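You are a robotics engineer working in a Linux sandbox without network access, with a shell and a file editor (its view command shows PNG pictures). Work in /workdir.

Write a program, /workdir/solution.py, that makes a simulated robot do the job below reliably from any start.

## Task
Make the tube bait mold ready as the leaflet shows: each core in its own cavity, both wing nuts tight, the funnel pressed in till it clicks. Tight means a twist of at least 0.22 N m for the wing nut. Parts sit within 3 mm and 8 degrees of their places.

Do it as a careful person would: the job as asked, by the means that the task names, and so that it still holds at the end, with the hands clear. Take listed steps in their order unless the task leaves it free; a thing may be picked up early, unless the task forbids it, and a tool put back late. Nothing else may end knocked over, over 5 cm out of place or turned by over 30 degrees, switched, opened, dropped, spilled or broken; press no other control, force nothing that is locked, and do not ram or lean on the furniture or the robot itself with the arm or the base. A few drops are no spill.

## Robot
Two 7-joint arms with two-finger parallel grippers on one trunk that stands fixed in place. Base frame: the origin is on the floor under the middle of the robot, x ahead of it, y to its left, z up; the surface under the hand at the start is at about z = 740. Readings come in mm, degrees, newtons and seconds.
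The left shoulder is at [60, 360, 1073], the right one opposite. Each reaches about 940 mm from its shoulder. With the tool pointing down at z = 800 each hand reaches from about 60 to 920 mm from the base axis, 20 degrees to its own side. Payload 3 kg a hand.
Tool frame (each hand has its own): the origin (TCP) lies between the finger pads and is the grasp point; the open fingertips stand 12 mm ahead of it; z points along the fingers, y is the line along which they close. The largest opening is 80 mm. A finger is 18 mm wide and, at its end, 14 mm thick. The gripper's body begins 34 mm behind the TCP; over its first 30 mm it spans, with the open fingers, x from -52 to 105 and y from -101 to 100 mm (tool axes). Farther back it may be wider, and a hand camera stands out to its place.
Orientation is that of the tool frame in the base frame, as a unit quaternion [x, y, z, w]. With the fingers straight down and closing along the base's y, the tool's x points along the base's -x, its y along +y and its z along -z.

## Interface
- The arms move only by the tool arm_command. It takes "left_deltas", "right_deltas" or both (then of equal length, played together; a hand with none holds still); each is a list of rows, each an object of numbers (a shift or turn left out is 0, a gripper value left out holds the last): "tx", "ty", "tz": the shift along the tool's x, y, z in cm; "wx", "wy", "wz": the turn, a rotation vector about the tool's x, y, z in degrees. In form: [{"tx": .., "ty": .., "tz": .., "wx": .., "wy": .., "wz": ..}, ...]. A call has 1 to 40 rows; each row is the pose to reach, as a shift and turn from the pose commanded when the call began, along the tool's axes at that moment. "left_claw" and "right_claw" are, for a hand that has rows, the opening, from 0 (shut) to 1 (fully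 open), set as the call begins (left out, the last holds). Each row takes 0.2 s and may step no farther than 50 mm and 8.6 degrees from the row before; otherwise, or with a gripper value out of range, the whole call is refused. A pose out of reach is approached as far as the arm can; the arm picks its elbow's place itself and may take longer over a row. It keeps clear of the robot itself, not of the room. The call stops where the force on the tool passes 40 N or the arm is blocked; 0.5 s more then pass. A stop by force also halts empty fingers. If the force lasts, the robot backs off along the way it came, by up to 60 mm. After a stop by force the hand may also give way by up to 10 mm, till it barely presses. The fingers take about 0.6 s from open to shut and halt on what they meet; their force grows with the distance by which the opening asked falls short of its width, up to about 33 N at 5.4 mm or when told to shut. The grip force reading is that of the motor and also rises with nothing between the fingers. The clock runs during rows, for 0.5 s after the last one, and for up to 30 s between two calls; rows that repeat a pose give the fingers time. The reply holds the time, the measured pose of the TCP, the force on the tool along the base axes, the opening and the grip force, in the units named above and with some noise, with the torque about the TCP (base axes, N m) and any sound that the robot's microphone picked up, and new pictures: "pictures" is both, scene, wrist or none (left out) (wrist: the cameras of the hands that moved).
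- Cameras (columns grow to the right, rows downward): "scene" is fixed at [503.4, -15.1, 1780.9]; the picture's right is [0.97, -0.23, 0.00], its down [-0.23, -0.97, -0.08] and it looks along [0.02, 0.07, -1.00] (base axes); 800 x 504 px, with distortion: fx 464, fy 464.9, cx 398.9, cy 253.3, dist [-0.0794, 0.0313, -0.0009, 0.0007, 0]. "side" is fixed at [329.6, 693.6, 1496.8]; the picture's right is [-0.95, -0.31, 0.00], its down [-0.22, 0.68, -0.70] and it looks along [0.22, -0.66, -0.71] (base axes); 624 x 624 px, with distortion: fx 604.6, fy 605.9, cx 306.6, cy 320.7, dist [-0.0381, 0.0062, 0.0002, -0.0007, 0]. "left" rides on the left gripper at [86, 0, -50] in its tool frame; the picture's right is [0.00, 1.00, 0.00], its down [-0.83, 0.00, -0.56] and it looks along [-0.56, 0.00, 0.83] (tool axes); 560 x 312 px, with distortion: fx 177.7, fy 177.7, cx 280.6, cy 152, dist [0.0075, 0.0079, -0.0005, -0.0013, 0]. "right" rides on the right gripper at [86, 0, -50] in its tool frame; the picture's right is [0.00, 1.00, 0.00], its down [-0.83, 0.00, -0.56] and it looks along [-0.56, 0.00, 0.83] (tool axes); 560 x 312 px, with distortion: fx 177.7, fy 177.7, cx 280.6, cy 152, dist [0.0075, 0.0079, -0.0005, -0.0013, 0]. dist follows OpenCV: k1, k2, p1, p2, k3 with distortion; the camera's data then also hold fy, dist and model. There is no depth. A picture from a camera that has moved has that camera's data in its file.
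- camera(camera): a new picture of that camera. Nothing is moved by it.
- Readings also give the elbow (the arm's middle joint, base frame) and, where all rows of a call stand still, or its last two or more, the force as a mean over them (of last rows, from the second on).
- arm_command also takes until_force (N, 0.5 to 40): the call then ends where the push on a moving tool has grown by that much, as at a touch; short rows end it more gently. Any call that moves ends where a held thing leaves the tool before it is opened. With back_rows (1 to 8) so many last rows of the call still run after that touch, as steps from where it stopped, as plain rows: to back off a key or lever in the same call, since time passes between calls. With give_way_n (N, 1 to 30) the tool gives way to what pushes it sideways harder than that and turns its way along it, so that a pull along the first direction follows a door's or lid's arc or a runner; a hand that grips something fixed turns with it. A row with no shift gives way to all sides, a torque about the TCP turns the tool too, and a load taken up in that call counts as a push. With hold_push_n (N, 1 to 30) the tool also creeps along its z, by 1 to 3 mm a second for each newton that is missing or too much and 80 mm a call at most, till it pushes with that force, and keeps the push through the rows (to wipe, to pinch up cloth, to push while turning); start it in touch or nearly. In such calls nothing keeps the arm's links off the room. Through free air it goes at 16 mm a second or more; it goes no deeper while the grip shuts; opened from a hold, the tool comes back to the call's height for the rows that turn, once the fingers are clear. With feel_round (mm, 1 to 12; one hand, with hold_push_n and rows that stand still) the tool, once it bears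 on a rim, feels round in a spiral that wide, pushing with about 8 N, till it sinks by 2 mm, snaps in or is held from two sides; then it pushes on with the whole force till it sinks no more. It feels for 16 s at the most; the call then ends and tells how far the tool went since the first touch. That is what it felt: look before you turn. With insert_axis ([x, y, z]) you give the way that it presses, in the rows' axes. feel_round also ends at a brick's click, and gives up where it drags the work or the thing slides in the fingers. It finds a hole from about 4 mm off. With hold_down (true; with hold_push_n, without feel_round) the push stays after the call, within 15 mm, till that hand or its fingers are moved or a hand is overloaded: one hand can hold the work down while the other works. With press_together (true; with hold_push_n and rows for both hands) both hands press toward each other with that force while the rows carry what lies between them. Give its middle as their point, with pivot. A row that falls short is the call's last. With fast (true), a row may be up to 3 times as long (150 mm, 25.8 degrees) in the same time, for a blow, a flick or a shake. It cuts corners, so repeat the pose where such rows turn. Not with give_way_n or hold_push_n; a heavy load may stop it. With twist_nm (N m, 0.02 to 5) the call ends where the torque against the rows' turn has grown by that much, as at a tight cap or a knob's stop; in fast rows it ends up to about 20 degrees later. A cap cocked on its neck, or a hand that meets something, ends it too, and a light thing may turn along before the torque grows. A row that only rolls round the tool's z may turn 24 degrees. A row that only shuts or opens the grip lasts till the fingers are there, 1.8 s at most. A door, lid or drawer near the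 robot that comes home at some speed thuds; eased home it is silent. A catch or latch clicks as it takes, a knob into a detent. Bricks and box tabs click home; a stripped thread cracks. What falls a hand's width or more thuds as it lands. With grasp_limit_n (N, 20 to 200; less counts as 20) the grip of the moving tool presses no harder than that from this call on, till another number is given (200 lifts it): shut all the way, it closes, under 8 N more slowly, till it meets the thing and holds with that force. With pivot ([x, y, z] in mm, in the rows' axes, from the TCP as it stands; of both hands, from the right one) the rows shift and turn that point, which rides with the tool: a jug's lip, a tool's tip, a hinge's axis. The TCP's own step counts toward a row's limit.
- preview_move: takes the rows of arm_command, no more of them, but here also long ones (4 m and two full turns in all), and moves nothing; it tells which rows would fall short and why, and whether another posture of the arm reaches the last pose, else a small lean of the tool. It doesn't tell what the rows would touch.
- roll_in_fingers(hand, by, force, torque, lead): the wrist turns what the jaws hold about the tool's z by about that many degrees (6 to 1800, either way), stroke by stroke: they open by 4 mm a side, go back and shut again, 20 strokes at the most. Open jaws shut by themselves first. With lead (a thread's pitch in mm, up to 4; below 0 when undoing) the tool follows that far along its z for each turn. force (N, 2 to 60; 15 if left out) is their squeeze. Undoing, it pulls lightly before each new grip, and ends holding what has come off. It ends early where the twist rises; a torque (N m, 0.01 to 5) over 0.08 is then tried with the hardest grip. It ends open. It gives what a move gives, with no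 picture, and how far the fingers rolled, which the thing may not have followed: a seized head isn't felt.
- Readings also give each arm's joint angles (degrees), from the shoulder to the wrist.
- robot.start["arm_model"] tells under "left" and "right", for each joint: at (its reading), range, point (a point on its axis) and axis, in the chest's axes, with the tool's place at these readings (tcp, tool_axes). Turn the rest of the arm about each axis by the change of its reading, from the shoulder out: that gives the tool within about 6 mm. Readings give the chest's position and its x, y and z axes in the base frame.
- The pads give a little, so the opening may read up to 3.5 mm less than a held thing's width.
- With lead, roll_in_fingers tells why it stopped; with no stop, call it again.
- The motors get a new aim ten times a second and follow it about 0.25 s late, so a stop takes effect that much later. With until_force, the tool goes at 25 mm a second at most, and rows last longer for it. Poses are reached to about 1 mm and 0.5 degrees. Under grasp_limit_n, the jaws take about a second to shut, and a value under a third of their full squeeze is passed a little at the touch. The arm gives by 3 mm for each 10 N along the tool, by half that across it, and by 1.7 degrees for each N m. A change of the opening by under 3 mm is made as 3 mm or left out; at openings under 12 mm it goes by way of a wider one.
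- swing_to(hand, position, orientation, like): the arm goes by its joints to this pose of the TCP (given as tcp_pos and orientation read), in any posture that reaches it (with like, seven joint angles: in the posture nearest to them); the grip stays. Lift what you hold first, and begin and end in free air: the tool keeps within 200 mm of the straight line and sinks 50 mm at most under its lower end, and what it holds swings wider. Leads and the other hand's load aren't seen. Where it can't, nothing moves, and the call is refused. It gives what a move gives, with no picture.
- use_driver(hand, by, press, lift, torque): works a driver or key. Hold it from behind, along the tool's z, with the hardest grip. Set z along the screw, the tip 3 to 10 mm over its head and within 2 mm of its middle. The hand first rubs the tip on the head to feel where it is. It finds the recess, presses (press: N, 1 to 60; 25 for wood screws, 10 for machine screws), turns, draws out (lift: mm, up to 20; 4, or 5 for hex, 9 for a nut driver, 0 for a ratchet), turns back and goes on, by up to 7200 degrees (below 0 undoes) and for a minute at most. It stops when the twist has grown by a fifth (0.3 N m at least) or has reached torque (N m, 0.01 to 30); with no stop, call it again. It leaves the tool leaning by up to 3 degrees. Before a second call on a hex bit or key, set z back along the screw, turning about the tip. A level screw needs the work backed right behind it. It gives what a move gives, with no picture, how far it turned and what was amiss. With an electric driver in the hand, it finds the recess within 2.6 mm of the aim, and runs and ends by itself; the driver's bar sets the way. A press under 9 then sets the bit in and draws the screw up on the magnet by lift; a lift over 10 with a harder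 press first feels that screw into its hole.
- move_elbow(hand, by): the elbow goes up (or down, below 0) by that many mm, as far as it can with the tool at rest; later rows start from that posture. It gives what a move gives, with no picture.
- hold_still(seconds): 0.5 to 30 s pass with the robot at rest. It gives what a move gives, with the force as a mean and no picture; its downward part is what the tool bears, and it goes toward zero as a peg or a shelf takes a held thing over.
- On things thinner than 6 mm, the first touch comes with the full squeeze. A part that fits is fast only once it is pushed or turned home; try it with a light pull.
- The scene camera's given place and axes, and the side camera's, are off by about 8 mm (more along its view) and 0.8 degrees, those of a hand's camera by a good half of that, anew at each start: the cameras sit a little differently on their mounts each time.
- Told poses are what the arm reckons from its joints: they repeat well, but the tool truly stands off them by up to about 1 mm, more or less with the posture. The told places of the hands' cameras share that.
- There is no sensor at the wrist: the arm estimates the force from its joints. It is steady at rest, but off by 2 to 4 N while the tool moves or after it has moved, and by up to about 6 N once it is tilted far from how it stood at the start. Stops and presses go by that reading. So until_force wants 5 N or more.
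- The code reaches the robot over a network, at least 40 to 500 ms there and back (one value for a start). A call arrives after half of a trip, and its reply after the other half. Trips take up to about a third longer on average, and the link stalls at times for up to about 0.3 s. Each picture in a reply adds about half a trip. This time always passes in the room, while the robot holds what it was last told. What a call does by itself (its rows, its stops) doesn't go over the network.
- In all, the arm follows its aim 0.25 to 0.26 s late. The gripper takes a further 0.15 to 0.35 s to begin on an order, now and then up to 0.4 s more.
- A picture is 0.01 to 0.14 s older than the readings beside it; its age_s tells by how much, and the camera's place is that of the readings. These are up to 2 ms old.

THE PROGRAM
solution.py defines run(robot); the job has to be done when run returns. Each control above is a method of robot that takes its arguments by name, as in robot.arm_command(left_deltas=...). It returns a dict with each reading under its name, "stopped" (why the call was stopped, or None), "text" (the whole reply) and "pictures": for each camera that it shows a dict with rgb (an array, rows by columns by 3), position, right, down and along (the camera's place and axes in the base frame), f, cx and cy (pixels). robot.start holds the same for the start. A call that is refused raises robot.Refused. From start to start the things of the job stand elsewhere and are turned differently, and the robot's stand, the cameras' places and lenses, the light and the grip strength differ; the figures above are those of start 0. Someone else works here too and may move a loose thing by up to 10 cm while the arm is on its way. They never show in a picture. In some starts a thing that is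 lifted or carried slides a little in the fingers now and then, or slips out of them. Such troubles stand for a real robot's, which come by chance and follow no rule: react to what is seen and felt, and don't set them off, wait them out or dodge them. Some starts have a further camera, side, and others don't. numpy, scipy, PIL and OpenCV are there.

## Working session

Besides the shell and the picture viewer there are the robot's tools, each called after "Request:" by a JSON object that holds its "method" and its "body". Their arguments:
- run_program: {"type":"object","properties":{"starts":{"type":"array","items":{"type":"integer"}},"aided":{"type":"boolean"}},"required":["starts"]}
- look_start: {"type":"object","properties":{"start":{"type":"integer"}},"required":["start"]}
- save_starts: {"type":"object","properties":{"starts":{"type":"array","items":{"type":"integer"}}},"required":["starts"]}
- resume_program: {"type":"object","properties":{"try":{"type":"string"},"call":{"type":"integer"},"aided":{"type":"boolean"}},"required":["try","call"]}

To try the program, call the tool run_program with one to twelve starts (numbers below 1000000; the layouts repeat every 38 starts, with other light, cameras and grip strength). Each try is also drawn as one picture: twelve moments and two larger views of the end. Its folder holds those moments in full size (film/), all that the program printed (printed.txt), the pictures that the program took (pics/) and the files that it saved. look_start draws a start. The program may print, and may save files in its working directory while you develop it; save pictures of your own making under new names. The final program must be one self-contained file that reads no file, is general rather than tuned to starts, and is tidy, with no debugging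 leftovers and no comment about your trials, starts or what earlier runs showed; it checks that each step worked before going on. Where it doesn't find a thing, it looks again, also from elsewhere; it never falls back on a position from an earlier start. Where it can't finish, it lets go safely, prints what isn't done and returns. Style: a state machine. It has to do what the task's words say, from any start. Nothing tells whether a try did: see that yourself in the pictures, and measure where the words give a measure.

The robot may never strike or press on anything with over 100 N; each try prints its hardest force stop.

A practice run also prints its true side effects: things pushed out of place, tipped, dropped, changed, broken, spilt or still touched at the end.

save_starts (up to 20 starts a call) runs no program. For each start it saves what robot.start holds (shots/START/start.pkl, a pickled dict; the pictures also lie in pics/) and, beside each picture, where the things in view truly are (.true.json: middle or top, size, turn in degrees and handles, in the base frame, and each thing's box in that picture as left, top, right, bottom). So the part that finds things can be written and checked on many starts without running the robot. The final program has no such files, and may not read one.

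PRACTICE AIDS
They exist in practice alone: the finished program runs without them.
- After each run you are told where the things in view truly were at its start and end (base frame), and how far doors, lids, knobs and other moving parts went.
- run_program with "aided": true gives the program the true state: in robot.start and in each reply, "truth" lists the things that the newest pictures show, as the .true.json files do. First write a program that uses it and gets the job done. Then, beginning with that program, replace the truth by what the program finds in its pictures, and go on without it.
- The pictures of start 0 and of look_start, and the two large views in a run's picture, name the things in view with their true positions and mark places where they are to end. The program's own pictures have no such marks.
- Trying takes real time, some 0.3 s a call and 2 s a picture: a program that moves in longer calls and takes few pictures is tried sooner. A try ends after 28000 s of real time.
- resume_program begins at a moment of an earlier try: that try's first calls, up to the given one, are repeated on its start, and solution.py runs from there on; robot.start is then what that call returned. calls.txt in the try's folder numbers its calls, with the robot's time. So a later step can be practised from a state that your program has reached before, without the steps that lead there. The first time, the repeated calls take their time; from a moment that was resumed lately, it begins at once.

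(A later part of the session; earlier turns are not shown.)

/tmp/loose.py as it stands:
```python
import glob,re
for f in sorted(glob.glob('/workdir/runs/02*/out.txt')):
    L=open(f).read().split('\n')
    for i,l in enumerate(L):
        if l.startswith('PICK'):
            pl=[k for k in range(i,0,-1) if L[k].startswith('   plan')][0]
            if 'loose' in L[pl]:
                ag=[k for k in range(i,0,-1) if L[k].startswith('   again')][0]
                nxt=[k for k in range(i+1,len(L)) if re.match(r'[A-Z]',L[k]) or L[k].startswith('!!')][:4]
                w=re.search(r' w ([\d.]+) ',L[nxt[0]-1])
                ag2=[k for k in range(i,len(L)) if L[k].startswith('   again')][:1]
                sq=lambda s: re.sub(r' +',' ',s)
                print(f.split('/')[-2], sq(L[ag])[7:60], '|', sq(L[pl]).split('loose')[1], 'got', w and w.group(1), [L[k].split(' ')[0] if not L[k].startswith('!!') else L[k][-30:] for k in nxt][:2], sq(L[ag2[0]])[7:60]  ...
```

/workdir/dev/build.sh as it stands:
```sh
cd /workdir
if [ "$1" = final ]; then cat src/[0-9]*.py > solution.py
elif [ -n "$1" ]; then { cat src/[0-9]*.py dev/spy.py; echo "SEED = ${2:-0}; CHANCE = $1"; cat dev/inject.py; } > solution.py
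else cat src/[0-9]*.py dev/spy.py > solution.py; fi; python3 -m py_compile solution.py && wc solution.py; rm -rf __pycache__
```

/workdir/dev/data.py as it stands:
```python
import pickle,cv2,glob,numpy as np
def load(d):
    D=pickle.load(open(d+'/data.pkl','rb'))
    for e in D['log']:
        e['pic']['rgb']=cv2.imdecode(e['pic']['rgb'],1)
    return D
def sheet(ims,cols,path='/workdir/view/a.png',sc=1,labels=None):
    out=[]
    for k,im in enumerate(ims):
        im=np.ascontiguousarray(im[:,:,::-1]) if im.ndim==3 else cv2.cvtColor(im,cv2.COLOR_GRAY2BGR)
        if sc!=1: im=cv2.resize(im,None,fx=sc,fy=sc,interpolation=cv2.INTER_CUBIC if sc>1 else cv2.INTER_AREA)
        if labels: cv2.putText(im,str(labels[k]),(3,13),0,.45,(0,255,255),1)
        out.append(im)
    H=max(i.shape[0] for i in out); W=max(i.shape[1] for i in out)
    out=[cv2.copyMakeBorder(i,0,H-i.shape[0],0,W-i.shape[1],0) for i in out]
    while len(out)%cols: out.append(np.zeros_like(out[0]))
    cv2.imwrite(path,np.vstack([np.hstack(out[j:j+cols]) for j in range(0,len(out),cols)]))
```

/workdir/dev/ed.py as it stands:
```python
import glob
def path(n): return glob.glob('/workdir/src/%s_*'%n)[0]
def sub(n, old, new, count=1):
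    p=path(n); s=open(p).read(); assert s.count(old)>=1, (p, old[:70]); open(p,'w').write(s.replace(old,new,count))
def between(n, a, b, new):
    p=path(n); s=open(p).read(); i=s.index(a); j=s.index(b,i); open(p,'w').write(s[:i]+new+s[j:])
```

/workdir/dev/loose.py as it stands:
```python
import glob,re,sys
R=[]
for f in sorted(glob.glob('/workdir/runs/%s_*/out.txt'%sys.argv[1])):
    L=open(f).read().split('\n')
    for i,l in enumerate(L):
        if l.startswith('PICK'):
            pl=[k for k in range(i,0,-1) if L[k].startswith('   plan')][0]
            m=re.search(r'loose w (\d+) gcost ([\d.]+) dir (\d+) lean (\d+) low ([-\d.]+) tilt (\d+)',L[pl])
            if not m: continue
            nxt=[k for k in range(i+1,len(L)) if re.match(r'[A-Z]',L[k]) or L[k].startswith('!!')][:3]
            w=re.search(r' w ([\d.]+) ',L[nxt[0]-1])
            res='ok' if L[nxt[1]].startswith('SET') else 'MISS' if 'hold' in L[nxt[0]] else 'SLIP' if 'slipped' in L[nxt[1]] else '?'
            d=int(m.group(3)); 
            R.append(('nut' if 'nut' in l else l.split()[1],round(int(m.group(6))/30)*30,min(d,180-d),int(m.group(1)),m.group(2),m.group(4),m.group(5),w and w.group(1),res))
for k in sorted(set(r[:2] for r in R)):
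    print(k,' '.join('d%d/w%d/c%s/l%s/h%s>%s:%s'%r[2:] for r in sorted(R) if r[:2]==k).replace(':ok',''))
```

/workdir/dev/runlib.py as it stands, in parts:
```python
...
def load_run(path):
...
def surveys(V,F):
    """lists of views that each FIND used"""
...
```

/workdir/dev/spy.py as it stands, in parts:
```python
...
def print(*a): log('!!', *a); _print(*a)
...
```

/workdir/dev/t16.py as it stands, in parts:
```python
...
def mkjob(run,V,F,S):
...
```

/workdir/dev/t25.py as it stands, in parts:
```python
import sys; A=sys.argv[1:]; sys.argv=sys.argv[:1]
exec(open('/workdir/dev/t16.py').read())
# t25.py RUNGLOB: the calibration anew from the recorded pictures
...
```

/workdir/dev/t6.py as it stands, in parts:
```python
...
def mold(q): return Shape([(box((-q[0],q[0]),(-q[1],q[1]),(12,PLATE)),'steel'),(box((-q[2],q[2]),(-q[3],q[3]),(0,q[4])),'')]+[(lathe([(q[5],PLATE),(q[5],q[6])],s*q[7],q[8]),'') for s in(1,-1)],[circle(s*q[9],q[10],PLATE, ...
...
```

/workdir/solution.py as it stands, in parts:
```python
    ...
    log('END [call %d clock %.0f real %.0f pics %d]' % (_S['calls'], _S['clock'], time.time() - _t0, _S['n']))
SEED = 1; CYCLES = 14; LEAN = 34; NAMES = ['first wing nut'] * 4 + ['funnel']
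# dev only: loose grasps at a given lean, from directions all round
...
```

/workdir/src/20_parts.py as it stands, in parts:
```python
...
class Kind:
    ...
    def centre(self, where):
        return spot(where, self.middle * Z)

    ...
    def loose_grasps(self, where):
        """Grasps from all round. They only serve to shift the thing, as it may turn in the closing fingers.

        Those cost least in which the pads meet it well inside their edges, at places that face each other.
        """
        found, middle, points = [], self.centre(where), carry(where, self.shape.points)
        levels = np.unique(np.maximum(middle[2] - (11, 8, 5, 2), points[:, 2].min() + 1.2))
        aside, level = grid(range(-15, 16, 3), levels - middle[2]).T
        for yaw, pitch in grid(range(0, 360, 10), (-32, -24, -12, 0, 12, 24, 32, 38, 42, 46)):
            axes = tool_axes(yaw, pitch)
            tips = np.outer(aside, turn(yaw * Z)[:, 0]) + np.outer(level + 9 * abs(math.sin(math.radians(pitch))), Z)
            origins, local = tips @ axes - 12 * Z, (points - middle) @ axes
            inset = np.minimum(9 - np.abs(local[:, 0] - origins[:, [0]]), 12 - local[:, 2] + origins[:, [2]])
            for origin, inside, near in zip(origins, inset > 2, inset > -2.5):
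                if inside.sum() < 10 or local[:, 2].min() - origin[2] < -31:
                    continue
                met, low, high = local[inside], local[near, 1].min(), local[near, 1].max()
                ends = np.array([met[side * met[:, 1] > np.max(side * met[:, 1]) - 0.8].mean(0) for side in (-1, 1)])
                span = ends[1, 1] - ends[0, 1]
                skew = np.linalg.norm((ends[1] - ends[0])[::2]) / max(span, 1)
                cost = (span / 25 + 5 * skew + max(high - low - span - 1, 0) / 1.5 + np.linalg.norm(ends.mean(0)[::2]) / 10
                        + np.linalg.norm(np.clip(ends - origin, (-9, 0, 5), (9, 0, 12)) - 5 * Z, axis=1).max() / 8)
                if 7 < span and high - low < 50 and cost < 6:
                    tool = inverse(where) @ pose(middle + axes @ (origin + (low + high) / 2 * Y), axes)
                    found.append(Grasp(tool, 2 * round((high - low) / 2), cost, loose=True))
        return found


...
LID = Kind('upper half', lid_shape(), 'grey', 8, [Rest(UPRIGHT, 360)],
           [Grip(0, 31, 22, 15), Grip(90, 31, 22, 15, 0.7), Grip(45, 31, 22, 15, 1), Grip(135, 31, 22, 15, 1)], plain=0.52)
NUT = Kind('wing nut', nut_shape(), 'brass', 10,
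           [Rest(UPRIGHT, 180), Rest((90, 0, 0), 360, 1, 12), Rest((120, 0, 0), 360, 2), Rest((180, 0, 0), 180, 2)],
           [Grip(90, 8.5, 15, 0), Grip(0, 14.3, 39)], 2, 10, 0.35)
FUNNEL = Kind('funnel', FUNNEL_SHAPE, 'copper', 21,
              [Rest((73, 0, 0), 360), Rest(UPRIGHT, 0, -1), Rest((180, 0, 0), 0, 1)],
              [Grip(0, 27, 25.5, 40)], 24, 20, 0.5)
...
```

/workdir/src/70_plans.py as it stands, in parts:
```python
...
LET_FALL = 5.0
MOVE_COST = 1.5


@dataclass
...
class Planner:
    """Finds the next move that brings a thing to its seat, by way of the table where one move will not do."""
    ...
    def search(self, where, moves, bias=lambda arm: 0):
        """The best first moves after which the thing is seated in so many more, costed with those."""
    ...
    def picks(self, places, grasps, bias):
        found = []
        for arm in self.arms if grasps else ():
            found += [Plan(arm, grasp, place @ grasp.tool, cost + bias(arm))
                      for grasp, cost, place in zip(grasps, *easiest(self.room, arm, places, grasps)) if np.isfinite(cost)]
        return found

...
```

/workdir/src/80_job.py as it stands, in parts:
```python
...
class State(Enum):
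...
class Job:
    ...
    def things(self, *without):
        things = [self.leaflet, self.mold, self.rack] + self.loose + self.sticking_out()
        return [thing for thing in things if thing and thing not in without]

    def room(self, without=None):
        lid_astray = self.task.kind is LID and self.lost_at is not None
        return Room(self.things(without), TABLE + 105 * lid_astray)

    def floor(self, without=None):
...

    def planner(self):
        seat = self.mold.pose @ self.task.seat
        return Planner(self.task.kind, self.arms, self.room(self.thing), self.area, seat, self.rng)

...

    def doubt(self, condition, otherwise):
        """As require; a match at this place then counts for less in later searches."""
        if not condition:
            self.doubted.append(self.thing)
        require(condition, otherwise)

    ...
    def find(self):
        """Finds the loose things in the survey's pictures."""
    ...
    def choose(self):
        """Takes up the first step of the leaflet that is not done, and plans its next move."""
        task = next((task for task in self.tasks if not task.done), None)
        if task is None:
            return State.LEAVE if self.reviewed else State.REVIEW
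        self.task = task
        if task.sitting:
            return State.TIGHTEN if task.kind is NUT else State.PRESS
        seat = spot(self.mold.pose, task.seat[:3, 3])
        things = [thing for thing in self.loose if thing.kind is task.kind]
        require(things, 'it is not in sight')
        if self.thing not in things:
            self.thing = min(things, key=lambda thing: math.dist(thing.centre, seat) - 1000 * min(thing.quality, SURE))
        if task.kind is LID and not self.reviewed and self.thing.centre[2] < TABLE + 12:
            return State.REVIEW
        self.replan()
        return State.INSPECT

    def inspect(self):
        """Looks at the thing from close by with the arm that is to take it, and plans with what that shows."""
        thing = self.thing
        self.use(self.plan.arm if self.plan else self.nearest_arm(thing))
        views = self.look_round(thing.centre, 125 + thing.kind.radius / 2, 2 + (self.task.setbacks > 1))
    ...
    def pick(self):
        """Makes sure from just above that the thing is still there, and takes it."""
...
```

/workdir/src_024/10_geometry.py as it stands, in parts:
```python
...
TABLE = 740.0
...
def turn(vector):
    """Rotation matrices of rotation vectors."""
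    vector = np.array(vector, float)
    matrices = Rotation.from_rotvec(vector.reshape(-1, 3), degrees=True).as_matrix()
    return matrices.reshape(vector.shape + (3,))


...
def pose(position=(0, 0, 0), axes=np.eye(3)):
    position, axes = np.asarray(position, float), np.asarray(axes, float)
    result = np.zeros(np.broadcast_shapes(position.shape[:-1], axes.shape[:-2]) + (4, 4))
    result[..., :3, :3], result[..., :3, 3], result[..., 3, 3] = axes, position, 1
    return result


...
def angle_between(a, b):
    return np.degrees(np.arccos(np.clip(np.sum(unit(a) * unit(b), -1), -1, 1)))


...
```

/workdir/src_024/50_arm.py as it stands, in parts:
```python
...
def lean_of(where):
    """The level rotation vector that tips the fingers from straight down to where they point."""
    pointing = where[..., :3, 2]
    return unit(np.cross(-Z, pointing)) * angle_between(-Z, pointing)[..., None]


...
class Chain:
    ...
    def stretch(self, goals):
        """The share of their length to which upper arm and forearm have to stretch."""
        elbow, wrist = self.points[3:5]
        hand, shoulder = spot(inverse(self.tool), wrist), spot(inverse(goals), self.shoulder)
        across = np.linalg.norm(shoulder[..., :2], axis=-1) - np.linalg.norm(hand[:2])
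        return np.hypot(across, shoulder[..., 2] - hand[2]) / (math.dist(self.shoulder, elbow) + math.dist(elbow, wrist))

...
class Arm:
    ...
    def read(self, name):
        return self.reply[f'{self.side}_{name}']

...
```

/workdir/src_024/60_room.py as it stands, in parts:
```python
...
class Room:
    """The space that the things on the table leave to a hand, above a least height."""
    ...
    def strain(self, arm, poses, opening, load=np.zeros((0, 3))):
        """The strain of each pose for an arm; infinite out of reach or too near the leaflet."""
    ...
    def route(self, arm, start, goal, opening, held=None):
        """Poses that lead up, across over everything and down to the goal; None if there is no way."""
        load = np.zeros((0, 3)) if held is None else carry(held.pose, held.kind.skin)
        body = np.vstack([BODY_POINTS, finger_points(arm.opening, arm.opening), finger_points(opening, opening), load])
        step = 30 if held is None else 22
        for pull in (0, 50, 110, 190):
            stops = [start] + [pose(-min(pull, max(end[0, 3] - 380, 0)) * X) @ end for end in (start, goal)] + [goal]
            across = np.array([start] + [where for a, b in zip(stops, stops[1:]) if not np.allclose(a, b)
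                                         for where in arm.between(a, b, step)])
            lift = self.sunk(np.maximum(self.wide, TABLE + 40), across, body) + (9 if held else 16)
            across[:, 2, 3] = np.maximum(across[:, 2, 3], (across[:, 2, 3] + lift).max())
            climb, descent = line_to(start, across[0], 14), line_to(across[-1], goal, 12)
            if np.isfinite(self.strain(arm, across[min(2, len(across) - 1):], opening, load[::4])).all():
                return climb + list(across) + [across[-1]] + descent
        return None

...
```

```bash
cd /workdir; cat > /tmp/e6.py <<'EOF'
exec(open('/workdir/dev/ed.py').read())
sub(20,"cost = (span / 25 + 5 * skew + max(high - low - span - 1, 0) / 1.5 + np.linalg.norm(ends.mean(0)[::2]) / 10","cost = (span / 50 + 5 * skew + max(high - low - span - 1, 0) / 1.5 + np.linalg.norm(ends.mean(0)[::2]) / 8")
sub(60,"""        for pull in (0, 50, 110, 190):
            stops = [start] + [pose(-min(pull, max(end[0, 3] - 380, 0)) * X) @ end for end in (start, goal)] + [goal]
""","""        for pull, upright in (0, 0), (50, 0), (0, 1), (110, 0), (190, 0), (110, 1):
            stops = [pose(end[:3, 3] - np.clip(end[0, 3] - 380, 0, pull) * X, turn(-upright * lean_of(end)) @ end[:3, :3])
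                     for end in (start, goal)]
            stops = [start] + stops + [goal]
""")
between(80,"    def planner(self):","    def doubt(",'''    def planner(self, *without):
        task = next(task for task in [self.task] + self.tasks if task.kind is self.thing.kind)
        room = Room(self.things(self.thing, *without), self.least_height())
        return Planner(task.kind, self.arms, room, self.area, self.mold.pose @ task.seat, self.rng)

    def replan(self, favourite=None):
        """Plans the next move of the thing in view. Nothing is seated before its turn."""
        early = self.thing.kind is not self.task.kind or self.task.kind is LID and not self.reviewed
        self.plan = self.planner().plan(self.thing.pose, favourite, 0.7 * self.unrest, int(early), not self.task.moves)

    def hindrance(self):
        """A loose thing that had better be moved first, as it leaves no way or only a poor one to take this one."""
        if self.plan and not (self.plan.grasp.loose and self.plan.cost > POOR_COST):
            return None
        for other in sorted(self.loose, key=lambda other: math.dist(other.centre, self.thing.centre))[1:4]:
            if math.dist(other.centre, self.thing.centre) < 140 + other.kind.radius:
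                plan = self.planner(other).plan(self.thing.pose)
                if plan and not (self.plan and plan.grasp.loose and plan.cost > self.plan.cost - 1.5):
                    return other
        return None

''')
sub(80,'''    def room(self, without=None):
        lid_astray = self.task.kind is LID and self.lost_at is not None
        return Room(self.things(without), TABLE + 105 * lid_astray)
''','''    def room(self, *without):
        lid_astray = self.task.kind is LID and self.lost_at is not None
        return Room(self.things(*without), TABLE + 105 * lid_astray)
''')
sub(80,"""        room = Room(self.things(self.thing, *without), self.least_height())
        return Planner(task.kind, self.arms, room, self.area, self.mold.pose @ task.seat, self.rng)""","""        return Planner(task.kind, self.arms, self.room(self.thing, *without), self.area, self.mold.pose @ task.seat, self.rng)""")
sub(80,"""        self.replan()
        return State.INSPECT
""","""        self.replan()
        hindrance = self.hindrance() if task.moves % 3 == 0 else None
        if hindrance:
            self.thing = hindrance
            self.replan()
        return State.INSPECT
""")
sub(70,"MOVE_COST = 1.5\n","MOVE_COST = 1.5\nPOOR_COST = 6.5\n")
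EOF
python3 /tmp/e6.py; cat dev/t16.py
```

```text
exec(open('/workdir/dev/runlib.py').read())
# t16.py RUNGLOB [last n]: FIND on the recorded surveys, against the truth
NAME={'dowel pin':'dowel pin','upper half':'upper mold half','wing nut':'wing nut','funnel':'sprue funnel'}
def mkjob(run,V,F,S):
    start=pickle.load(open('/workdir/shots/%d/start.pkl'%(int(run.split('start')[1])%38),'rb'))
    class R: pass
    R.start=start; R.Refused=KeyError
    job=Job(R); T=fit_things(F,S[-1].n,('leaflet','lower half'))
    job.leaflet,job.mold,job.views=T['leaflet'],T['lower half'],S
    job.area=table_area(Mosaic(surveys(V,F)[0],TABLE+8))
    names=[t.name for t in job.tasks]; k=names.index(S[-1].e['task']); job.task=job.tasks[k]
    for t in job.tasks[:k]:
        t.sitting=Thing(t.showing,job.mold.pose@t.seat); t.fastened=True
        if t.kind is LID: job.mold.kind=CLOSED_MOLD
    for a in job.arms: a.mold=job.mold.pose; a.first_views=[0]
    job.arm.camera=S[-1].camera
    S0=surveys(V,F)[0]
    if job.task.kind is PIN and S[0].n!=S0[0].n:
        early=[Thing(KINDS[e['kind']],e['pose']) for e in F if e['fit']=='found' and max(e['views'])<=S0[-1].n and KINDS[e['kind']] in CORES+[PIN]]
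        for v in S:
            for o in S0:
                d=inverse(o.tool)@v.tool
                if o.camera is v.camera and np.linalg.norm(d[:3,3])<2 and np.linalg.norm(turn_vector(d[:3,:3]))<1: v.earlier=o.wiped(early)
    return job
def report(job,S):
    U={(u['name'],tuple(u['centre'])):u for v in S for u in v.truth}.values(); out=[]
    for t in job.loose:
        m=spot(t.pose,(t.kind.shape.corners.min(0)+t.kind.shape.corners.max(0))/2)
        off=min([math.dist(u['centre'],m) for u in U if u['name']==NAME.get(t.kind.name,'mold core')] or [999])
        out.append('%s %.2f%s'%(t.kind.name.split()[0 if 'core' in t.kind.name else -1],t.quality,'' if off<4 else ' OFF%.0f'%off))
    miss=len([t for t in job.tasks if not t.sitting])-len(job.loose)
    return ', '.join(out)+(' MISSING %d'%miss if miss else '')
if __name__=='__main__' and len(sys.argv)>1:
  for run in sorted(glob.glob('/workdir/runs/'+sys.argv[1])):
    V,F=load_run(run); SS=surveys(V,F)
    for k,S in list(enumerate(SS))[-int(sys.argv[2]):] if sys.argv[2]!='0' else [(0,SS[0])]:
        if len(S)<8 or len(sys.argv)>3 and sys.argv[3] not in S[-1].e['task']: continue
        t0=time.time(); job=mkjob(run,V,F,S); job.find()
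        print(run.split('/')[-1],k,job.task.name,'|',report(job,S),'%.0fs'%(time.time()-t0),flush=True)
```

```bash
cd /workdir; python3 - <<'EOF'
exec(open('/workdir/dev/ed.py').read())
sub(80,"hindrance = self.hindrance() if task.moves % 3 == 0 else None","hindrance = self.hindrance()")
EOF
cat > dev/t29.py <<'EOF'
import sys; __name__='x'
exec(open('/workdir/dev/t16.py').read())
run='/workdir/runs/024_start20'; V,F=load_run(run); S=surveys(V,F)[0]
S[-1].e['task']='first wing nut'; job=mkjob(run,V,F,S); job.find(); job.reviewed=True
job.thing=[t for t in job.loose if t.kind is NUT and t.centre[0]>850][0]
for n in range(6):
    t0=time.time(); job.choose(); p=job.plan
    print(job.thing.kind.name,job.thing.centre.round(),p and (p.arm.side,round(p.cost,1),p.grasp.loose,p.grasp.width,lean_of(p.pick).round(),p.seats),'%.0fs'%(time.time()-t0))
    if not p or p.seats: break
    job.thing.pose=p.goal; job.task.moves+=1
    if job.thing.kind is not NUT: job.thing=[t for t in job.loose if t.kind is NUT and t.centre[0]>850][0]
EOF
python3 dev/t29.py
```

```text
wing nut [877. -28. 748.] ('right', np.float64(9.5), True, 36, array([ -0., -38.,   0.]), False) 3s
wing nut [600. 130. 748.] ('left', np.float64(4.4), False, 39, array([-26.,  37.,   0.]), False) 1s
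wing nut [600. 140. 750.] ('right', np.float64(0.0), False, 15, array([ 0., -0.,  0.]), True) 0s
```

```bash
cd /workdir; cat >> dev/t29.py <<'EOF'
job=mkjob(run,V,F,S); job.find(); job.reviewed=True
job.thing=[t for t in job.loose if t.kind is NUT and t.centre[0]>850][0]
print([(t.kind.name,t.centre[:2].round()) for t in job.loose])
for wo in ([],[t for t in job.loose if t.kind is FUNNEL]):
    p=job.planner(*wo).plan(job.thing.pose); print(p and (p.arm.side,round(p.cost,1),p.grasp.loose,p.grasp.width,p.grasp.cost,lean_of(p.pick).round(),p.seats))
    P=job.planner(*wo); w=job.thing.pose; picks=sorted(P.picks(w[None],NUT.loose_grasps(w),lambda a:0),key=lambda p:p.cost)
    for q in picks[:6]: print('   %.1f g%.1f w%d'%(q.cost,q.grasp.cost,q.grasp.width),lean_of(q.pick).round(),'stretch %.3f'%q.arm.chain.stretch(q.pick), 'strain',P.room.strain(q.arm,q.pick[None],50))
EOF
python3 dev/t29.py | tail -16
```

```text
wing nut [600. 140. 750.] ('right', np.float64(0.0), False, 15, array([ 0., -0.,  0.]), True) 0s
[('funnel', array([ 847., -123.])), ('wing nut', array([ 806., -457.])), ('wing nut', array([877., -28.]))]
('right', np.float64(9.5), True, 36, np.float64(2.4687954338398486), array([ -0., -38.,   0.]), False)
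   5.9 g2.7 w34 [ -0. -42.   0.] stretch 0.989 strain [2.12]
   6.1 g2.8 w34 [ -0. -46.   0.] stretch 0.987 strain [2.03]
   6.1 g2.8 w34 [ -0. -38.   0.] stretch 0.991 strain [2.32]
   6.3 g2.5 w36 [ -0. -38.   0.] stretch 0.995 strain [2.72]
   6.4 g2.7 w36 [ -0. -42.   0.] stretch 0.992 strain [2.48]
   6.4 g2.9 w34 [ -0. -42.   0.] stretch 0.991 strain [2.36]
('right', np.float64(8.8), True, 34, np.float64(2.3287564854033795), array([ -0., -46.,   0.]), False)
   5.5 g2.3 w34 [ -0. -46.   0.] stretch 0.986 strain [1.89]
   5.6 g2.6 w34 [ -0. -46.   0.] stretch 0.985 strain [1.83]
   5.7 g2.4 w36 [ -0. -42.   0.] stretch 0.989 strain [2.19]
   5.9 g2.7 w34 [ -0. -42.   0.] stretch 0.989 strain [2.12]
   6.0 g3.0 w34 [ -0. -42.   0.] stretch 0.986 strain [1.86]
   6.0 g2.6 w36 [ -0. -46.   0.] stretch 0.988 strain [2.13]
```

```bash
cd /workdir
sh dev/build.sh
```

```text
  2061  12326 102293 solution.py
```

Request:
{"method": "run_program", "body": {"starts": [58,73,74,75,38,47,48,55], "aided": true}}

```text
start 58: the program ran to its end; ended at 2304 s after 936 calls; force stops 0; side effects: none; picture: runs/026_start58/film.png
truly, at the start (base frame, mm): mold core middle [561.0, 185.0, 751.0], turned -47.0 degrees; mold core middle [543.0, -20.0, 751.0], turned -112.0 degrees; mold core middle [613.0, -168.0, 751.0], turned -145.0 degrees; mold core middle [852.0, 61.0, 751.0], turned -155.0 degrees; dowel pin middle [782.0, -227.0, 753.0], turned 73.0 degrees; dowel pin middle [527.0, -232.0, 753.0], turned 15.0 degrees; upper mold half middle [678.0, -377.0, 763.0], turned -119.0 degrees; wing nut middle [879.0, -26.0, 748.0], turned 130.0 degrees; wing nut middle [806.0, -456.0, 748.0], turned 158.0 degrees; sprue funnel middle [844.0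, -125.0, 751.0], turned -133.0 degrees; pin rack middle [815.0, -330.0, 748.0], turned -90.0 degrees
truly, at the end (base frame, mm): mold core middle [701.0, -28.0, 771.0], turned -90.0 degrees; mold core middle [703.0, -55.0, 771.0], turned -89.0 degrees; mold core middle [706.0, -84.0, 771.0], turned -90.0 degrees; mold core middle [708.0, -111.0, 771.0], turned -88.0 degrees; dowel pin middle [750.0, -2.0, 770.0], turned 151.0 degrees; dowel pin middle [750.0, -138.0, 770.0], turned -165.0 degrees; upper mold half middle [720.0, -70.0, 791.0], turned -90.0 degrees; wing nut middle [714.0, -2.0, 795.0], turned 34.0 degrees; wing nut middle [714.0, -138.0, 795.0], turned 153.0 degrees; sprue funnel middle [754.0, -70.0, 791.0], turned 148.0 degrees
first wing nut: it has slipped
first wing nut: it has slipped
first wing nut: it has slipped
first wing nut: it has slipped
first wing nut: it has slipped
The mold is ready.

start 73: the program ran to its end; ended at 1568 s after 673 calls; force stops 0; side effects: none; picture: runs/026_start73/film.png
truly, at the start (base frame, mm): mold core middle [743.0, 223.0, 751.0], turned 21.0 degrees; mold core middle [768.0, 360.0, 751.0], turned -12.0 degrees; mold core middle [589.0, 418.0, 751.0], turned 49.0 degrees; mold core middle [645.0, 196.0, 751.0], turned 150.0 degrees; dowel pin middle [738.0, -136.0, 753.0], turned 176.0 degrees; dowel pin middle [825.0, 70.0, 753.0], turned -5.0 degrees; upper mold half middle [579.0, 1.0, 763.0], turned -86.0 degrees; wing nut middle [598.0, -275.0, 748.0], turned 41.0 degrees; wing nut middle [741.0, -50.0, 748.0], turned -55.0 degrees; sprue funnel middle [589.0, -176.0, 751.0], turned -117.0 degrees; pin rack middle [815.0, -180.0, 748.0], turned -90.0 degrees
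truly, at the end (base frame, mm): mold core middle [701.0, 122.0, 771.0], turned -90.0 degrees; mold core middle [704.0, 94.0, 771.0], turned -91.0 degrees; mold core middle [706.0, 66.0, 771.0], turned -90.0 degrees; mold core middle [708.0, 38.0, 771.0], turned -90.0 degrees; dowel pin middle [750.0, 12.0, 770.0], turned -98.0 degrees; dowel pin middle [750.0, 148.0, 770.0], turned -35.0 degrees; upper mold half middle [720.0, 80.0, 791.0], turned -90.0 degrees; wing nut middle [714.0, 12.0, 795.0], turned -80.0 degrees; wing nut middle [714.0, 148.0, 795.0], turned 93.0 degrees; sprue funnel middle [754.0, 80.0, 791.0], turned 122.0 degrees
yellow core: it has slipped
funnel: it has slipped
The mold is ready.

start 74: the program ran to its end; ended at 1336 s after 579 calls; force stops 0; side effects: none; picture: runs/026_start74/film.png
truly, at the start (base frame, mm): mold core middle [614.0, -134.0, 751.0], turned -96.0 degrees; mold core middle [889.0, 96.0, 751.0], turned 69.0 degrees; mold core middle [673.0, -42.0, 751.0], turned 166.0 degrees; mold core middle [711.0, 398.0, 751.0], turned -144.0 degrees; dowel pin middle [742.0, 82.0, 753.0], turned -2.0 degrees; dowel pin middle [646.0, -214.0, 753.0], turned -135.0 degrees; upper mold half middle [742.0, -287.0, 763.0], turned -85.0 degrees; wing nut middle [661.0, 77.0, 748.0], turned 144.0 degrees; wing nut middle [593.0, -254.0, 748.0], turned 3.0 degrees; sprue funnel middle [862.0, -394.0, 751.0], turned -172.0 degrees
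truly, at the end (base frame, mm): mold core middle [751.0, 22.0, 771.0], turned -91.0 degrees; mold core middle [754.0, -6.0, 771.0], turned -91.0 degrees; mold core middle [756.0, -33.0, 771.0], turned -89.0 degrees; mold core middle [758.0, -61.0, 771.0], turned -90.0 degrees; dowel pin middle [800.0, 48.0, 770.0], turned 57.0 degrees; dowel pin middle [800.0, -88.0, 770.0], turned 0.0 degrees; upper mold half middle [770.0, -20.0, 791.0], turned -90.0 degrees; wing nut middle [764.0, 48.0, 795.0], turned -55.0 degrees; wing nut middle [764.0, -88.0, 795.0], turned 126.0 degrees; sprue funnel middle [804.0, -20.0, 791.0], turned -160.0 degrees
The mold is ready.

start 75: the program ran to its end; ended at 1551 s after 658 calls; force stops 0; side effects: none; picture: runs/026_start75/film.png
truly, at the start (base frame, mm): mold core middle [549.0, 52.0, 751.0], turned 82.0 degrees; mold core middle [514.0, 360.0, 751.0], turned -176.0 degrees; mold core middle [544.0, 172.0, 751.0], turned 30.0 degrees; mold core middle [785.0, 152.0, 751.0], turned -50.0 degrees; dowel pin middle [911.0, -165.0, 753.0], turned 120.0 degrees; dowel pin middle [801.0, -362.0, 753.0], turned -172.0 degrees; upper mold half middle [570.0, -223.0, 763.0], turned -108.0 degrees; wing nut middle [566.0, -46.0, 748.0], turned -132.0 degrees; wing nut middle [543.0, 102.0, 748.0], turned 101.0 degrees; sprue funnel middle [765.0, -395.0, 751.0], turned -7.0 degrees; pin rack middle [765.0, -230.0, 748.0], turned -90.0 degrees; mold leaflet middle [995.0, 144.0, 873.0], turned -86.0 degrees
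truly, at the end (base frame, mm): mold core middle [651.0, 72.0, 771.0], turned -89.0 degrees; mold core middle [654.0, 44.0, 771.0], turned -90.0 degrees; mold core middle [656.0, 16.0, 771.0], turned -91.0 degrees; mold core middle [659.0, -12.0, 771.0], turned -90.0 degrees; dowel pin middle [700.0, 99.0, 770.0], turned 104.0 degrees; dowel pin middle [700.0, -38.0, 770.0], turned -100.0 degrees; upper mold half middle [670.0, 31.0, 791.0], turned -90.0 degrees; wing nut middle [664.0, -38.0, 795.0], turned -29.0 degrees; wing nut middle [664.0, 98.0, 795.0], turned -23.0 degrees; sprue funnel middle [704.0, 31.0, 791.0], turned -174.0 degrees
second dowel pin: it has slipped
The mold is ready.

start 38: the program ran to its end; ended at 1714 s after 734 calls; force stops 0; side effects: none; picture: runs/026_start38/film.png
truly, at the start (base frame, mm): mold core middle [747.0, 138.0, 751.0], turned -3.0 degrees; mold core middle [671.0, 266.0, 751.0], turned -146.0 degrees; mold core middle [715.0, 84.0, 751.0], turned -67.0 degrees; mold core middle [676.0, 357.0, 751.0], turned 18.0 degrees; dowel pin middle [579.0, -48.0, 753.0], turned -130.0 degrees; dowel pin middle [357.0, -71.0, 753.0], turned -152.0 degrees; upper mold half middle [489.0, -163.0, 763.0], turned -174.0 degrees; wing nut middle [753.0, -127.0, 748.0], turned -39.0 degrees; wing nut middle [505.0, -6.0, 748.0], turned -158.0 degrees; sprue funnel middle [403.0, 118.0, 751.0], turned -116.0 degrees; pin rack middle [665.0, -130.0, 748.0], turned -90.0 degrees
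truly, at the end (base frame, mm): mold core middle [551.0, 172.0, 771.0], turned -91.0 degrees; mold core middle [554.0, 144.0, 771.0], turned -91.0 degrees; mold core middle [556.0, 117.0, 771.0], turned -89.0 degrees; mold core middle [558.0, 88.0, 771.0], turned -90.0 degrees; dowel pin middle [600.0, 198.0, 770.0], turned 92.0 degrees; dowel pin middle [600.0, 63.0, 770.0], turned 32.0 degrees; upper mold half middle [570.0, 131.0, 791.0], turned -90.0 degrees; wing nut middle [564.0, 62.0, 795.0], turned -178.0 degrees; wing nut middle [564.0, 198.0, 795.0], turned -179.0 degrees; sprue funnel middle [604.0, 131.0, 791.0], turned -147.0 degrees
first dowel pin: it has slipped
first wing nut: it has slipped
first wing nut: it has slipped
The mold is ready.

start 47: the program ran to its end; ended at 1382 s after 594 calls; force stops 0; side effects: none; picture: runs/026_start47/film.png
truly, at the start (base frame, mm): mold core middle [875.0, 313.0, 751.0], turned -89.0 degrees; mold core middle [777.0, 178.0, 751.0], turned -25.0 degrees; mold core middle [572.0, 189.0, 751.0], turned 63.0 degrees; mold core middle [697.0, 113.0, 751.0], turned -47.0 degrees; dowel pin middle [822.0, -222.0, 753.0], turned -56.0 degrees; dowel pin middle [884.0, -293.0, 753.0], turned -63.0 degrees; upper mold half middle [572.0, -134.0, 763.0], turned 68.0 degrees; wing nut middle [842.0, -149.0, 748.0], turned -62.0 degrees; wing nut middle [723.0, -226.0, 748.0], turned 3.0 degrees; sprue funnel middle [915.0, -360.0, 751.0], turned 21.0 degrees; pin rack middle [815.0, -330.0, 748.0], turned -90.0 degrees
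truly, at the end (base frame, mm): mold core middle [701.0, -28.0, 771.0], turned -90.0 degrees; mold core middle [704.0, -56.0, 771.0], turned -91.0 degrees; mold core middle [706.0, -84.0, 771.0], turned -90.0 degrees; mold core middle [708.0, -112.0, 771.0], turned -91.0 degrees; dowel pin middle [750.0, -2.0, 770.0], turned 35.0 degrees; dowel pin middle [750.0, -138.0, 770.0], turned -34.0 degrees; upper mold half middle [721.0, -70.0, 791.0], turned -90.0 degrees; wing nut middle [714.0, -2.0, 795.0], turned -170.0 degrees; wing nut middle [714.0, -138.0, 795.0], turned -166.0 degrees; sprue funnel middle [755.0, -70.0, 791.0], turned 140.0 degrees
The mold is ready.

start 48: the program ran to its end; ended at 1318 s after 554 calls; force stops 0; side effects: none; picture: runs/026_start48/film.png
truly, at the start (base frame, mm): mold core middle [473.0, 127.0, 751.0], turned -130.0 degrees; mold core middle [809.0, 295.0, 751.0], turned 66.0 degrees; mold core middle [683.0, 368.0, 751.0], turned 73.0 degrees; mold core middle [539.0, 237.0, 751.0], turned -53.0 degrees; dowel pin middle [735.0, -309.0, 753.0], turned -33.0 degrees; dowel pin middle [609.0, -228.0, 753.0], turned -3.0 degrees; upper mold half middle [639.0, -104.0, 763.0], turned -103.0 degrees; wing nut middle [793.0, 121.0, 748.0], turned -157.0 degrees; wing nut middle [499.0, -154.0, 748.0], turned 84.0 degrees; sprue funnel middle [570.0, 175.0, 751.0], turned 65.0 degrees; pin rack middle [765.0, -130.0, 748.0], turned -90.0 degrees
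truly, at the end (base frame, mm): mold core middle [651.0, 172.0, 771.0], turned -91.0 degrees; mold core middle [653.0, 144.0, 771.0], turned -90.0 degrees; mold core middle [656.0, 116.0, 771.0], turned -90.0 degrees; mold core middle [658.0, 88.0, 771.0], turned -90.0 degrees; dowel pin middle [700.0, 62.0, 770.0], turned 56.0 degrees; dowel pin middle [700.0, 198.0, 770.0], turned -172.0 degrees; upper mold half middle [671.0, 130.0, 791.0], turned -90.0 degrees; wing nut middle [664.0, 198.0, 795.0], turned 126.0 degrees; wing nut middle [664.0, 62.0, 795.0], turned -54.0 degrees; sprue funnel middle [705.0, 130.0, 791.0], turned 30.0 degrees
The mold is ready.

start 55: the program ran to its end; ended at 1564 s after 646 calls; force stops 0; side effects: none; picture: runs/026_start55/film.png
truly, at the start (base frame, mm): mold core middle [476.0, -48.0, 751.0], turned 168.0 degrees; mold core middle [582.0, 108.0, 751.0], turned 66.0 degrees; mold core middle [556.0, 261.0, 751.0], turned 148.0 degrees; mold core middle [699.0, 226.0, 751.0], turned 17.0 degrees; dowel pin middle [843.0, 122.0, 753.0], turned -23.0 degrees; dowel pin middle [859.0, -399.0, 753.0], turned 91.0 degrees; upper mold half middle [595.0, -250.0, 763.0], turned 125.0 degrees; wing nut middle [858.0, -257.0, 748.0], turned -110.0 degrees; wing nut middle [565.0, -47.0, 748.0], turned 40.0 degrees; sprue funnel middle [769.0, -17.0, 751.0], turned 30.0 degrees; pin rack middle [765.0, -280.0, 748.0], turned -90.0 degrees
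truly, at the end (base frame, mm): mold core middle [651.0, 22.0, 771.0], turned -91.0 degrees; mold core middle [654.0, -6.0, 771.0], turned -90.0 degrees; mold core middle [656.0, -34.0, 771.0], turned -91.0 degrees; mold core middle [659.0, -62.0, 771.0], turned -90.0 degrees; dowel pin middle [700.0, 48.0, 770.0], turned -149.0 degrees; dowel pin middle [700.0, -88.0, 770.0], turned -103.0 degrees; upper mold half middle [670.0, -20.0, 791.0], turned -90.0 degrees; wing nut middle [664.0, -88.0, 795.0], turned 163.0 degrees; wing nut middle [664.0, 48.0, 795.0], turned -15.0 degrees; sprue funnel middle [704.0, -21.0, 791.0], turned -45.0 degrees
The mold is ready.
```

```bash
cd /workdir; cat > dev/slip2.py <<'EOF'
import glob,re,sys
for f in sorted(glob.glob('/workdir/runs/%s/out.txt'%sys.argv[1])):
    L=open(f).read().split('\n'); sq=lambda s: re.sub(r' +',' ',s)
    for i,l in enumerate(L):
        if l.startswith('!!') and 'ready' not in l:
            try:
                pl=[k for k in range(i,0,-1) if L[k].startswith('   plan')][0]; ag=[k for k in range(i,0,-1) if L[k].startswith('   again')][0]
                pk=[k for k in range(i,0,-1) if L[k].startswith('PICK')][0]
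            except IndexError: print(f.split('/')[-2],l); continue
            ws=[(re.search(r'\[([-\d.]+), ([-\d.]+), ([\d.]+)\] F',x).group(3),re.search(r' w ([\d.]+) ',x).group(1)) for x in L[pk:i] if x.startswith('      c')]
            print(f.split('/')[-2][9:],i,l[3:],'|',sq(L[ag]).split('|')[0][7:],'|',sq(L[pl])[6:].split(' to ')[0],re.sub(r'pick \[.*?\] ','',sq(L[pl]).split('] ',1)[-1] if ' to ' in L[pl] else ''),'|',' '.join('%.0f:%s'%(float(z),w) for z,w in ws[-4:]))
EOF
python3 dev/slip2.py '026_*' | cut -c1-250
```

```text
38 339 first dowel pin: it has slipped | dowel pin q1.13 [578.3 -48.8 752.9] yaw 0 tilt 0  | left cost 0.0 seats w 10 pick [578.3 -48.8 766.6] lean [-0. -0.] [ 0.1 -0.2]  | 802:24.0 766:24.0 766:8.8 816:0.0
38 590 first wing nut: it has slipped | wing nut q0.96 [505.5 -5.8 747.9] yaw -158 tilt 90  | right cost 5.9 w 39 lean [4.7 1.9] [-2.5 -4.3] | 754:52.6 753:52.6 753:38.8 803:25.2
38 594 first wing nut: it has slipped | wing nut q0.96 [505.5 -5.8 747.9] yaw -158 tilt 90  | right cost 5.9 w 39 lean [4.7 1.9] [-2.5 -4.3] | 753:52.6 753:38.8 803:25.2 769:0.0
58 495 first wing nut: it has slipped | wing nut q1.06 [878.9 -27.1 747.9] yaw 129 tilt 90  | right cost 8.3 loose w 34 lean [ -0. -38.] [ -0. -38.] | 757:47.9 755:47.9 755:31.6 820:0.0
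58 623 first wing nut: it has slipped | wing nut q1.03 [600.8 128.4 747.9] yaw 9 tilt 89  | left cost 4.6 w 39 lean [48.5 7.7] [ 0. 40.] | 756:52.9 754:52.9 754:37.5 820:27.7
58 628 first wing nut: it has slipped | wing nut q1.03 [600.8 128.4 747.9] yaw 9 tilt 89  | left cost 4.6 w 39 lean [48.5 7.7] [ 0. 40.] | 754:37.5 820:27.7 819:0.0 774:0.0
58 762 first wing nut: it has slipped | wing nut q1.05 [595.7 130.2 747.9] yaw 119 tilt 90  | left cost 4.6 w 39 lean [-24.6 43.7] [ 0. 40.] | 756:52.6 755:52.6 755:37.2 785:4.5
58 766 first wing nut: it has slipped | wing nut q1.05 [595.7 130.2 747.9] yaw 119 tilt 90  | left cost 4.6 w 39 lean [-24.6 43.7] [ 0. 40.] | 755:52.6 755:37.2 785:4.5 774:0.0
73 193 yellow core: it has slipped | yellow core q0.94 [768.6 360.4 751.2] yaw -13 tilt 0  | left cost 0.0 seats w 16 pick [765.3 346.1 765. ] lean [-0. -0.] [-0.1 -0.1]  | 800:30.0 765:30.0 765:15.4 825:0.0
73 930 funnel: it has slipped | funnel q1.07 [ 589.1 -175.6 750.1] yaw 153 tilt 73  | right cost 1.3 seats w 25.5 pick [ 594.9 -164. 757.4] lean [-33.9 17.2] [ 8.9 -33.9]  | 792:39.8 757:39.8 757:25.4 829:0.0
75 380 second dowel pin: it has slipped | dowel pin q1.01 [ 801.2 -362.4 752.9] yaw 0 tilt 0  | right cost 0.0 seats w 10 pick [ 801.2 -362.4 766.5] lean [0. 0.] [ 0. -0.4]  | 767:24.5 767:8.8 815:8.8 816:0.0
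```

```bash
cd /workdir; for r in "58 616 630" "58 755 768" "38 583 596"; do set -- $r; sed -n $2,$3p runs/026_start$1/out.txt | sed -e 's/  */ /g; s/ q \[[^]]*\]//; s/Mz [-0-9.]* //' | cut -c1-200; echo; done
```

```text
 c337 l 2 {'pictures': 'wrist'} [602.0, 121.9, 791.7] F [-2.0, 1.0, -4.6] w 52.9 
 pic 98
 judge wing nut q0.97 [601.1 128.9 747.8] yaw 10 tilt 89 | off [ 0.1 0.9 -0.2] yaw 11 tilt 90 [98]
 c338 l 15 {'until_force': 8} [602.5, 122.2, 756.3] F [-3.0, 0.9, -4.9] w 52.9 
 c339 l 8 {'until_force': 5} [602.6, 122.0, 754.5] F [-3.5, 0.5, -4.3] w 52.9 ['stopped in row 6 (left hand): the force on the tool changed by as much as was asked']
 c340 l 2 {'left_claw': 0.0} [602.1, 122.2, 754.5] F [-3.4, 0.1, -4.5] w 37.5 
CARRY first wing nut [call 340 clock 958 real 1000]
 c341 l 24 [603.5, 126.8, 820.5] F [-0.4, 1.0, -3.7] w 27.7 ['stopped in row 18 (left hand): the held thing left the tool']
!! first wing nut: it has slipped
RECOVER first wing nut [call 341 clock 962 real 1005]
CARRY first wing nut [call 341 clock 962 real 1005]
 c342 l 24 [604.4, 131.6, 818.6] F [-1.1, -0.1, -3.9] w 0.0 
 c343 l 14 [605.1, 134.2, 774.0] F [1.9, -0.9, -2.8] w 0.0 
!! first wing nut: it has slipped
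RECOVER first wing nut [call 343 clock 971 real 1012]

 c420 l 2 {'pictures': 'wrist'} [601.5, 133.3, 791.7] F [1.5, -0.9, -2.0] w 52.6 
 pic 124
 judge wing nut q0.93 [596. 129.9 747.9] yaw 119 tilt 90 | off [ 0. -1.1 -0.1] yaw -60 tilt 90 [124]
 c421 l 15 {'until_force': 8} [602.5, 133.8, 756.3] F [0.1, -0.6, -3.1] w 52.6 
 c422 l 8 {'until_force': 5} [602.5, 134.0, 754.6] F [-0.4, -0.2, -2.8] w 52.6 ['stopped in row 6 (left hand): the force on the tool changed by as much as was asked']
 c423 l 2 {'left_claw': 0.0} [602.5, 134.0, 754.7] F [-0.5, 0.0, -3.0] w 37.2 
CARRY first wing nut [call 423 clock 1202 real 1221]
 c424 l 24 [602.6, 133.6, 784.9] F [0.4, 0.0, -4.2] w 4.5 ['stopped in row 3 (left hand): the held thing left the tool']
!! first wing nut: it has slipped
RECOVER first wing nut [call 424 clock 1203 real 1222]
CARRY first wing nut [call 424 clock 1203 real 1222]
 c425 l 9 [606.5, 133.6, 773.9] F [2.8, -0.8, -3.0] w 0.0 
!! first wing nut: it has slipped
RECOVER first wing nut [call 425 clock 1206 real 1224]

 c320 r 2 {'pictures': 'wrist'} [504.5, -3.6, 788.4] F [0.4, 0.8, 1.1] w 52.6 
 pic 95
 judge wing nut q0.93 [505.3 -6.1 747.8] yaw -158 tilt 90 | off [ 0.3 -0.1 -0.2] yaw -158 tilt 90 [95]
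 c321 r 15 {'until_force': 8} [504.3, -3.8, 753.7] F [1.4, 1.2, 1.0] w 52.6 
 c322 r 8 {'until_force': 5} [504.3, -3.8, 753.2] F [1.4, 1.6, 1.1] w 52.6 ['stopped in row 4 (right hand): the force on the tool changed by as much as was asked']
 c323 r 2 {'right_claw': 0.0} [504.6, -3.8, 753.1] F [0.3, 0.8, 1.5] w 38.8 
CARRY first wing nut [call 323 clock 821 real 858]
 c324 r 24 [495.1, -73.8, 803.4] F [-0.2, 2.6, 1.5] w 25.2 ['stopped in row 24 (right hand): the held thing left the tool']
!! first wing nut: it has slipped
RECOVER first wing nut [call 324 clock 826 real 865]
CARRY first wing nut [call 324 clock 826 real 865]
 c325 r 13 [482.0, -81.8, 768.9] F [0.6, 1.3, 0.7] w 0.0 
!! first wing nut: it has slipped
RECOVER first wing nut [call 325 clock 830 real 868]
```

```bash
cd /workdir; cat > dev/wing.py <<'EOF'
exec(open('/workdir/dev/lib.py').read())
import re,collections
R=collections.defaultdict(list)
for f in sorted(glob.glob('/workdir/runs/02[0-9]*/out.txt')):
    if '/025' in f or f[14:17]<sys.argv[1]: continue
    L=open(f).read().split('\n'); J=[]; p=open(f[:-7]+'pics.pkl','rb')
    while True:
        try: e=pickle.load(p)
        except Exception: break
        if e.get('fit')=='judge': J.append(e)
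    js=[i for i,l in enumerate(L) if l.startswith('   judge')]
    for i,e in zip(js,J):
        if e['state']!='pick' or e['kind']!='wing nut': continue
        pl=L[[k for k in range(i,0,-1) if L[k].startswith('   plan')][0]]
        if ' w 39 ' not in pl or 'loose' in pl: continue
        lean=np.linalg.norm([float(x) for x in re.search(r'lean \[(.*?)\]',pl).group(1).split()])
        nxt=[k for k in range(i+1,len(L)) if re.match(r'[A-Z]',L[k]) or L[k].startswith('!!')][:3]
        w=re.search(r' w ([\d.]+) ',L[nxt[0]-1]).group(1); z=float(re.search(r', ([\d.]+)\] F',L[nxt[0]-1]).group(1))
        res='' if L[nxt[1]].startswith('SET') else '!MISS' if 'hold' in L[nxt[0]] else '!SLIP' if 'slipped' in L[nxt[1]] else '?'
        W=e['pose']; roll=np.degrees(np.arcsin(W[2,0]))
        R[(round(angle_between(W[:3,2],Z)/30)*30,round(lean/5)*5)].append((w+res,abs(round(roll))))
for k in sorted(R): print(k,len(R[k]),' '.join('%s/r%d'%x for x in sorted(R[k])))
EOF
python3 dev/wing.py 020 | fold -w 220
```

```text
(0, 0) 1 38.5/r0
(0, 5) 3 38.6/r0 38.7/r0 38.9/r0
(0, 10) 1 38.5/r1
(90, 0) 16 37.6/r14 37.7/r10 37.8/r15 38.4/r0 38.4/r1 38.4/r1 38.4/r1 38.4/r1 38.4?/r1 38.5/r0 38.5/r1 38.5/r1 38.5!SLIP/r1 38.5?/r3 38.6/r1 38.6/r1
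(90, 5) 7 37.4/r16 37.5/r14 38.7/r1 38.8!SLIP/r0 38.9/r1 38.9!SLIP/r1 39.1/r1
(90, 20) 1 38.9!SLIP/r0
(90, 25) 1 38.8/r1
(90, 30) 31 0.0!MISS/r16 37.0/r13 37.1/r14 37.3/r10 37.4/r12 37.4/r16 37.4/r17 37.4/r17 37.4/r17 37.5/r15 37.6/r16 37.6/r17 37.6/r18 37.7/r5 38.6/r1 38.7/r0 38.7/r1 38.7/r2 38.8/r0 38.8/r0 38.8/r1 38.8/r2 38.8/r2 38.9/r0
 38.9/r0 38.9/r0 38.9/r0 38.9/r1 38.9/r1 38.9/r2 39.1/r0
(90, 35) 1 37.5/r17
(90, 45) 37 0.0!MISS/r17 37.1/r15 37.2/r10 37.2/r16 37.2/r17 37.3/r15 37.4/r12 37.4/r14 37.4/r14 37.4/r14 37.4/r17 37.5/r11 37.5/r12 37.5/r14 37.5/r15 37.6/r11 37.6/r17 37.6/r17 37.7/r15 37.8/r14 38.3/r3 38.4/r1 38.5/r0 
38.6/r0 38.6/r2 38.7/r0 38.7/r0 38.7/r1 38.7/r3 38.8/r1 38.9/r0 38.9/r0 38.9/r0 38.9/r1 38.9/r1 38.9/r1 38.9!SLIP/r0
(90, 50) 6 37.2/r14 37.2!SLIP/r16 37.5!SLIP/r17 37.7!SLIP/r16 38.6/r1 38.9/r0
(120, 0) 3 38.7/r0 38.7/r0 38.9/r0
(120, 5) 3 38.7/r0 38.7/r0 38.7/r3
(120, 10) 1 38.9/r0
(120, 15) 1 38.6/r1
(120, 20) 1 38.5/r1
(180, 50) 1 38.6/r0
```

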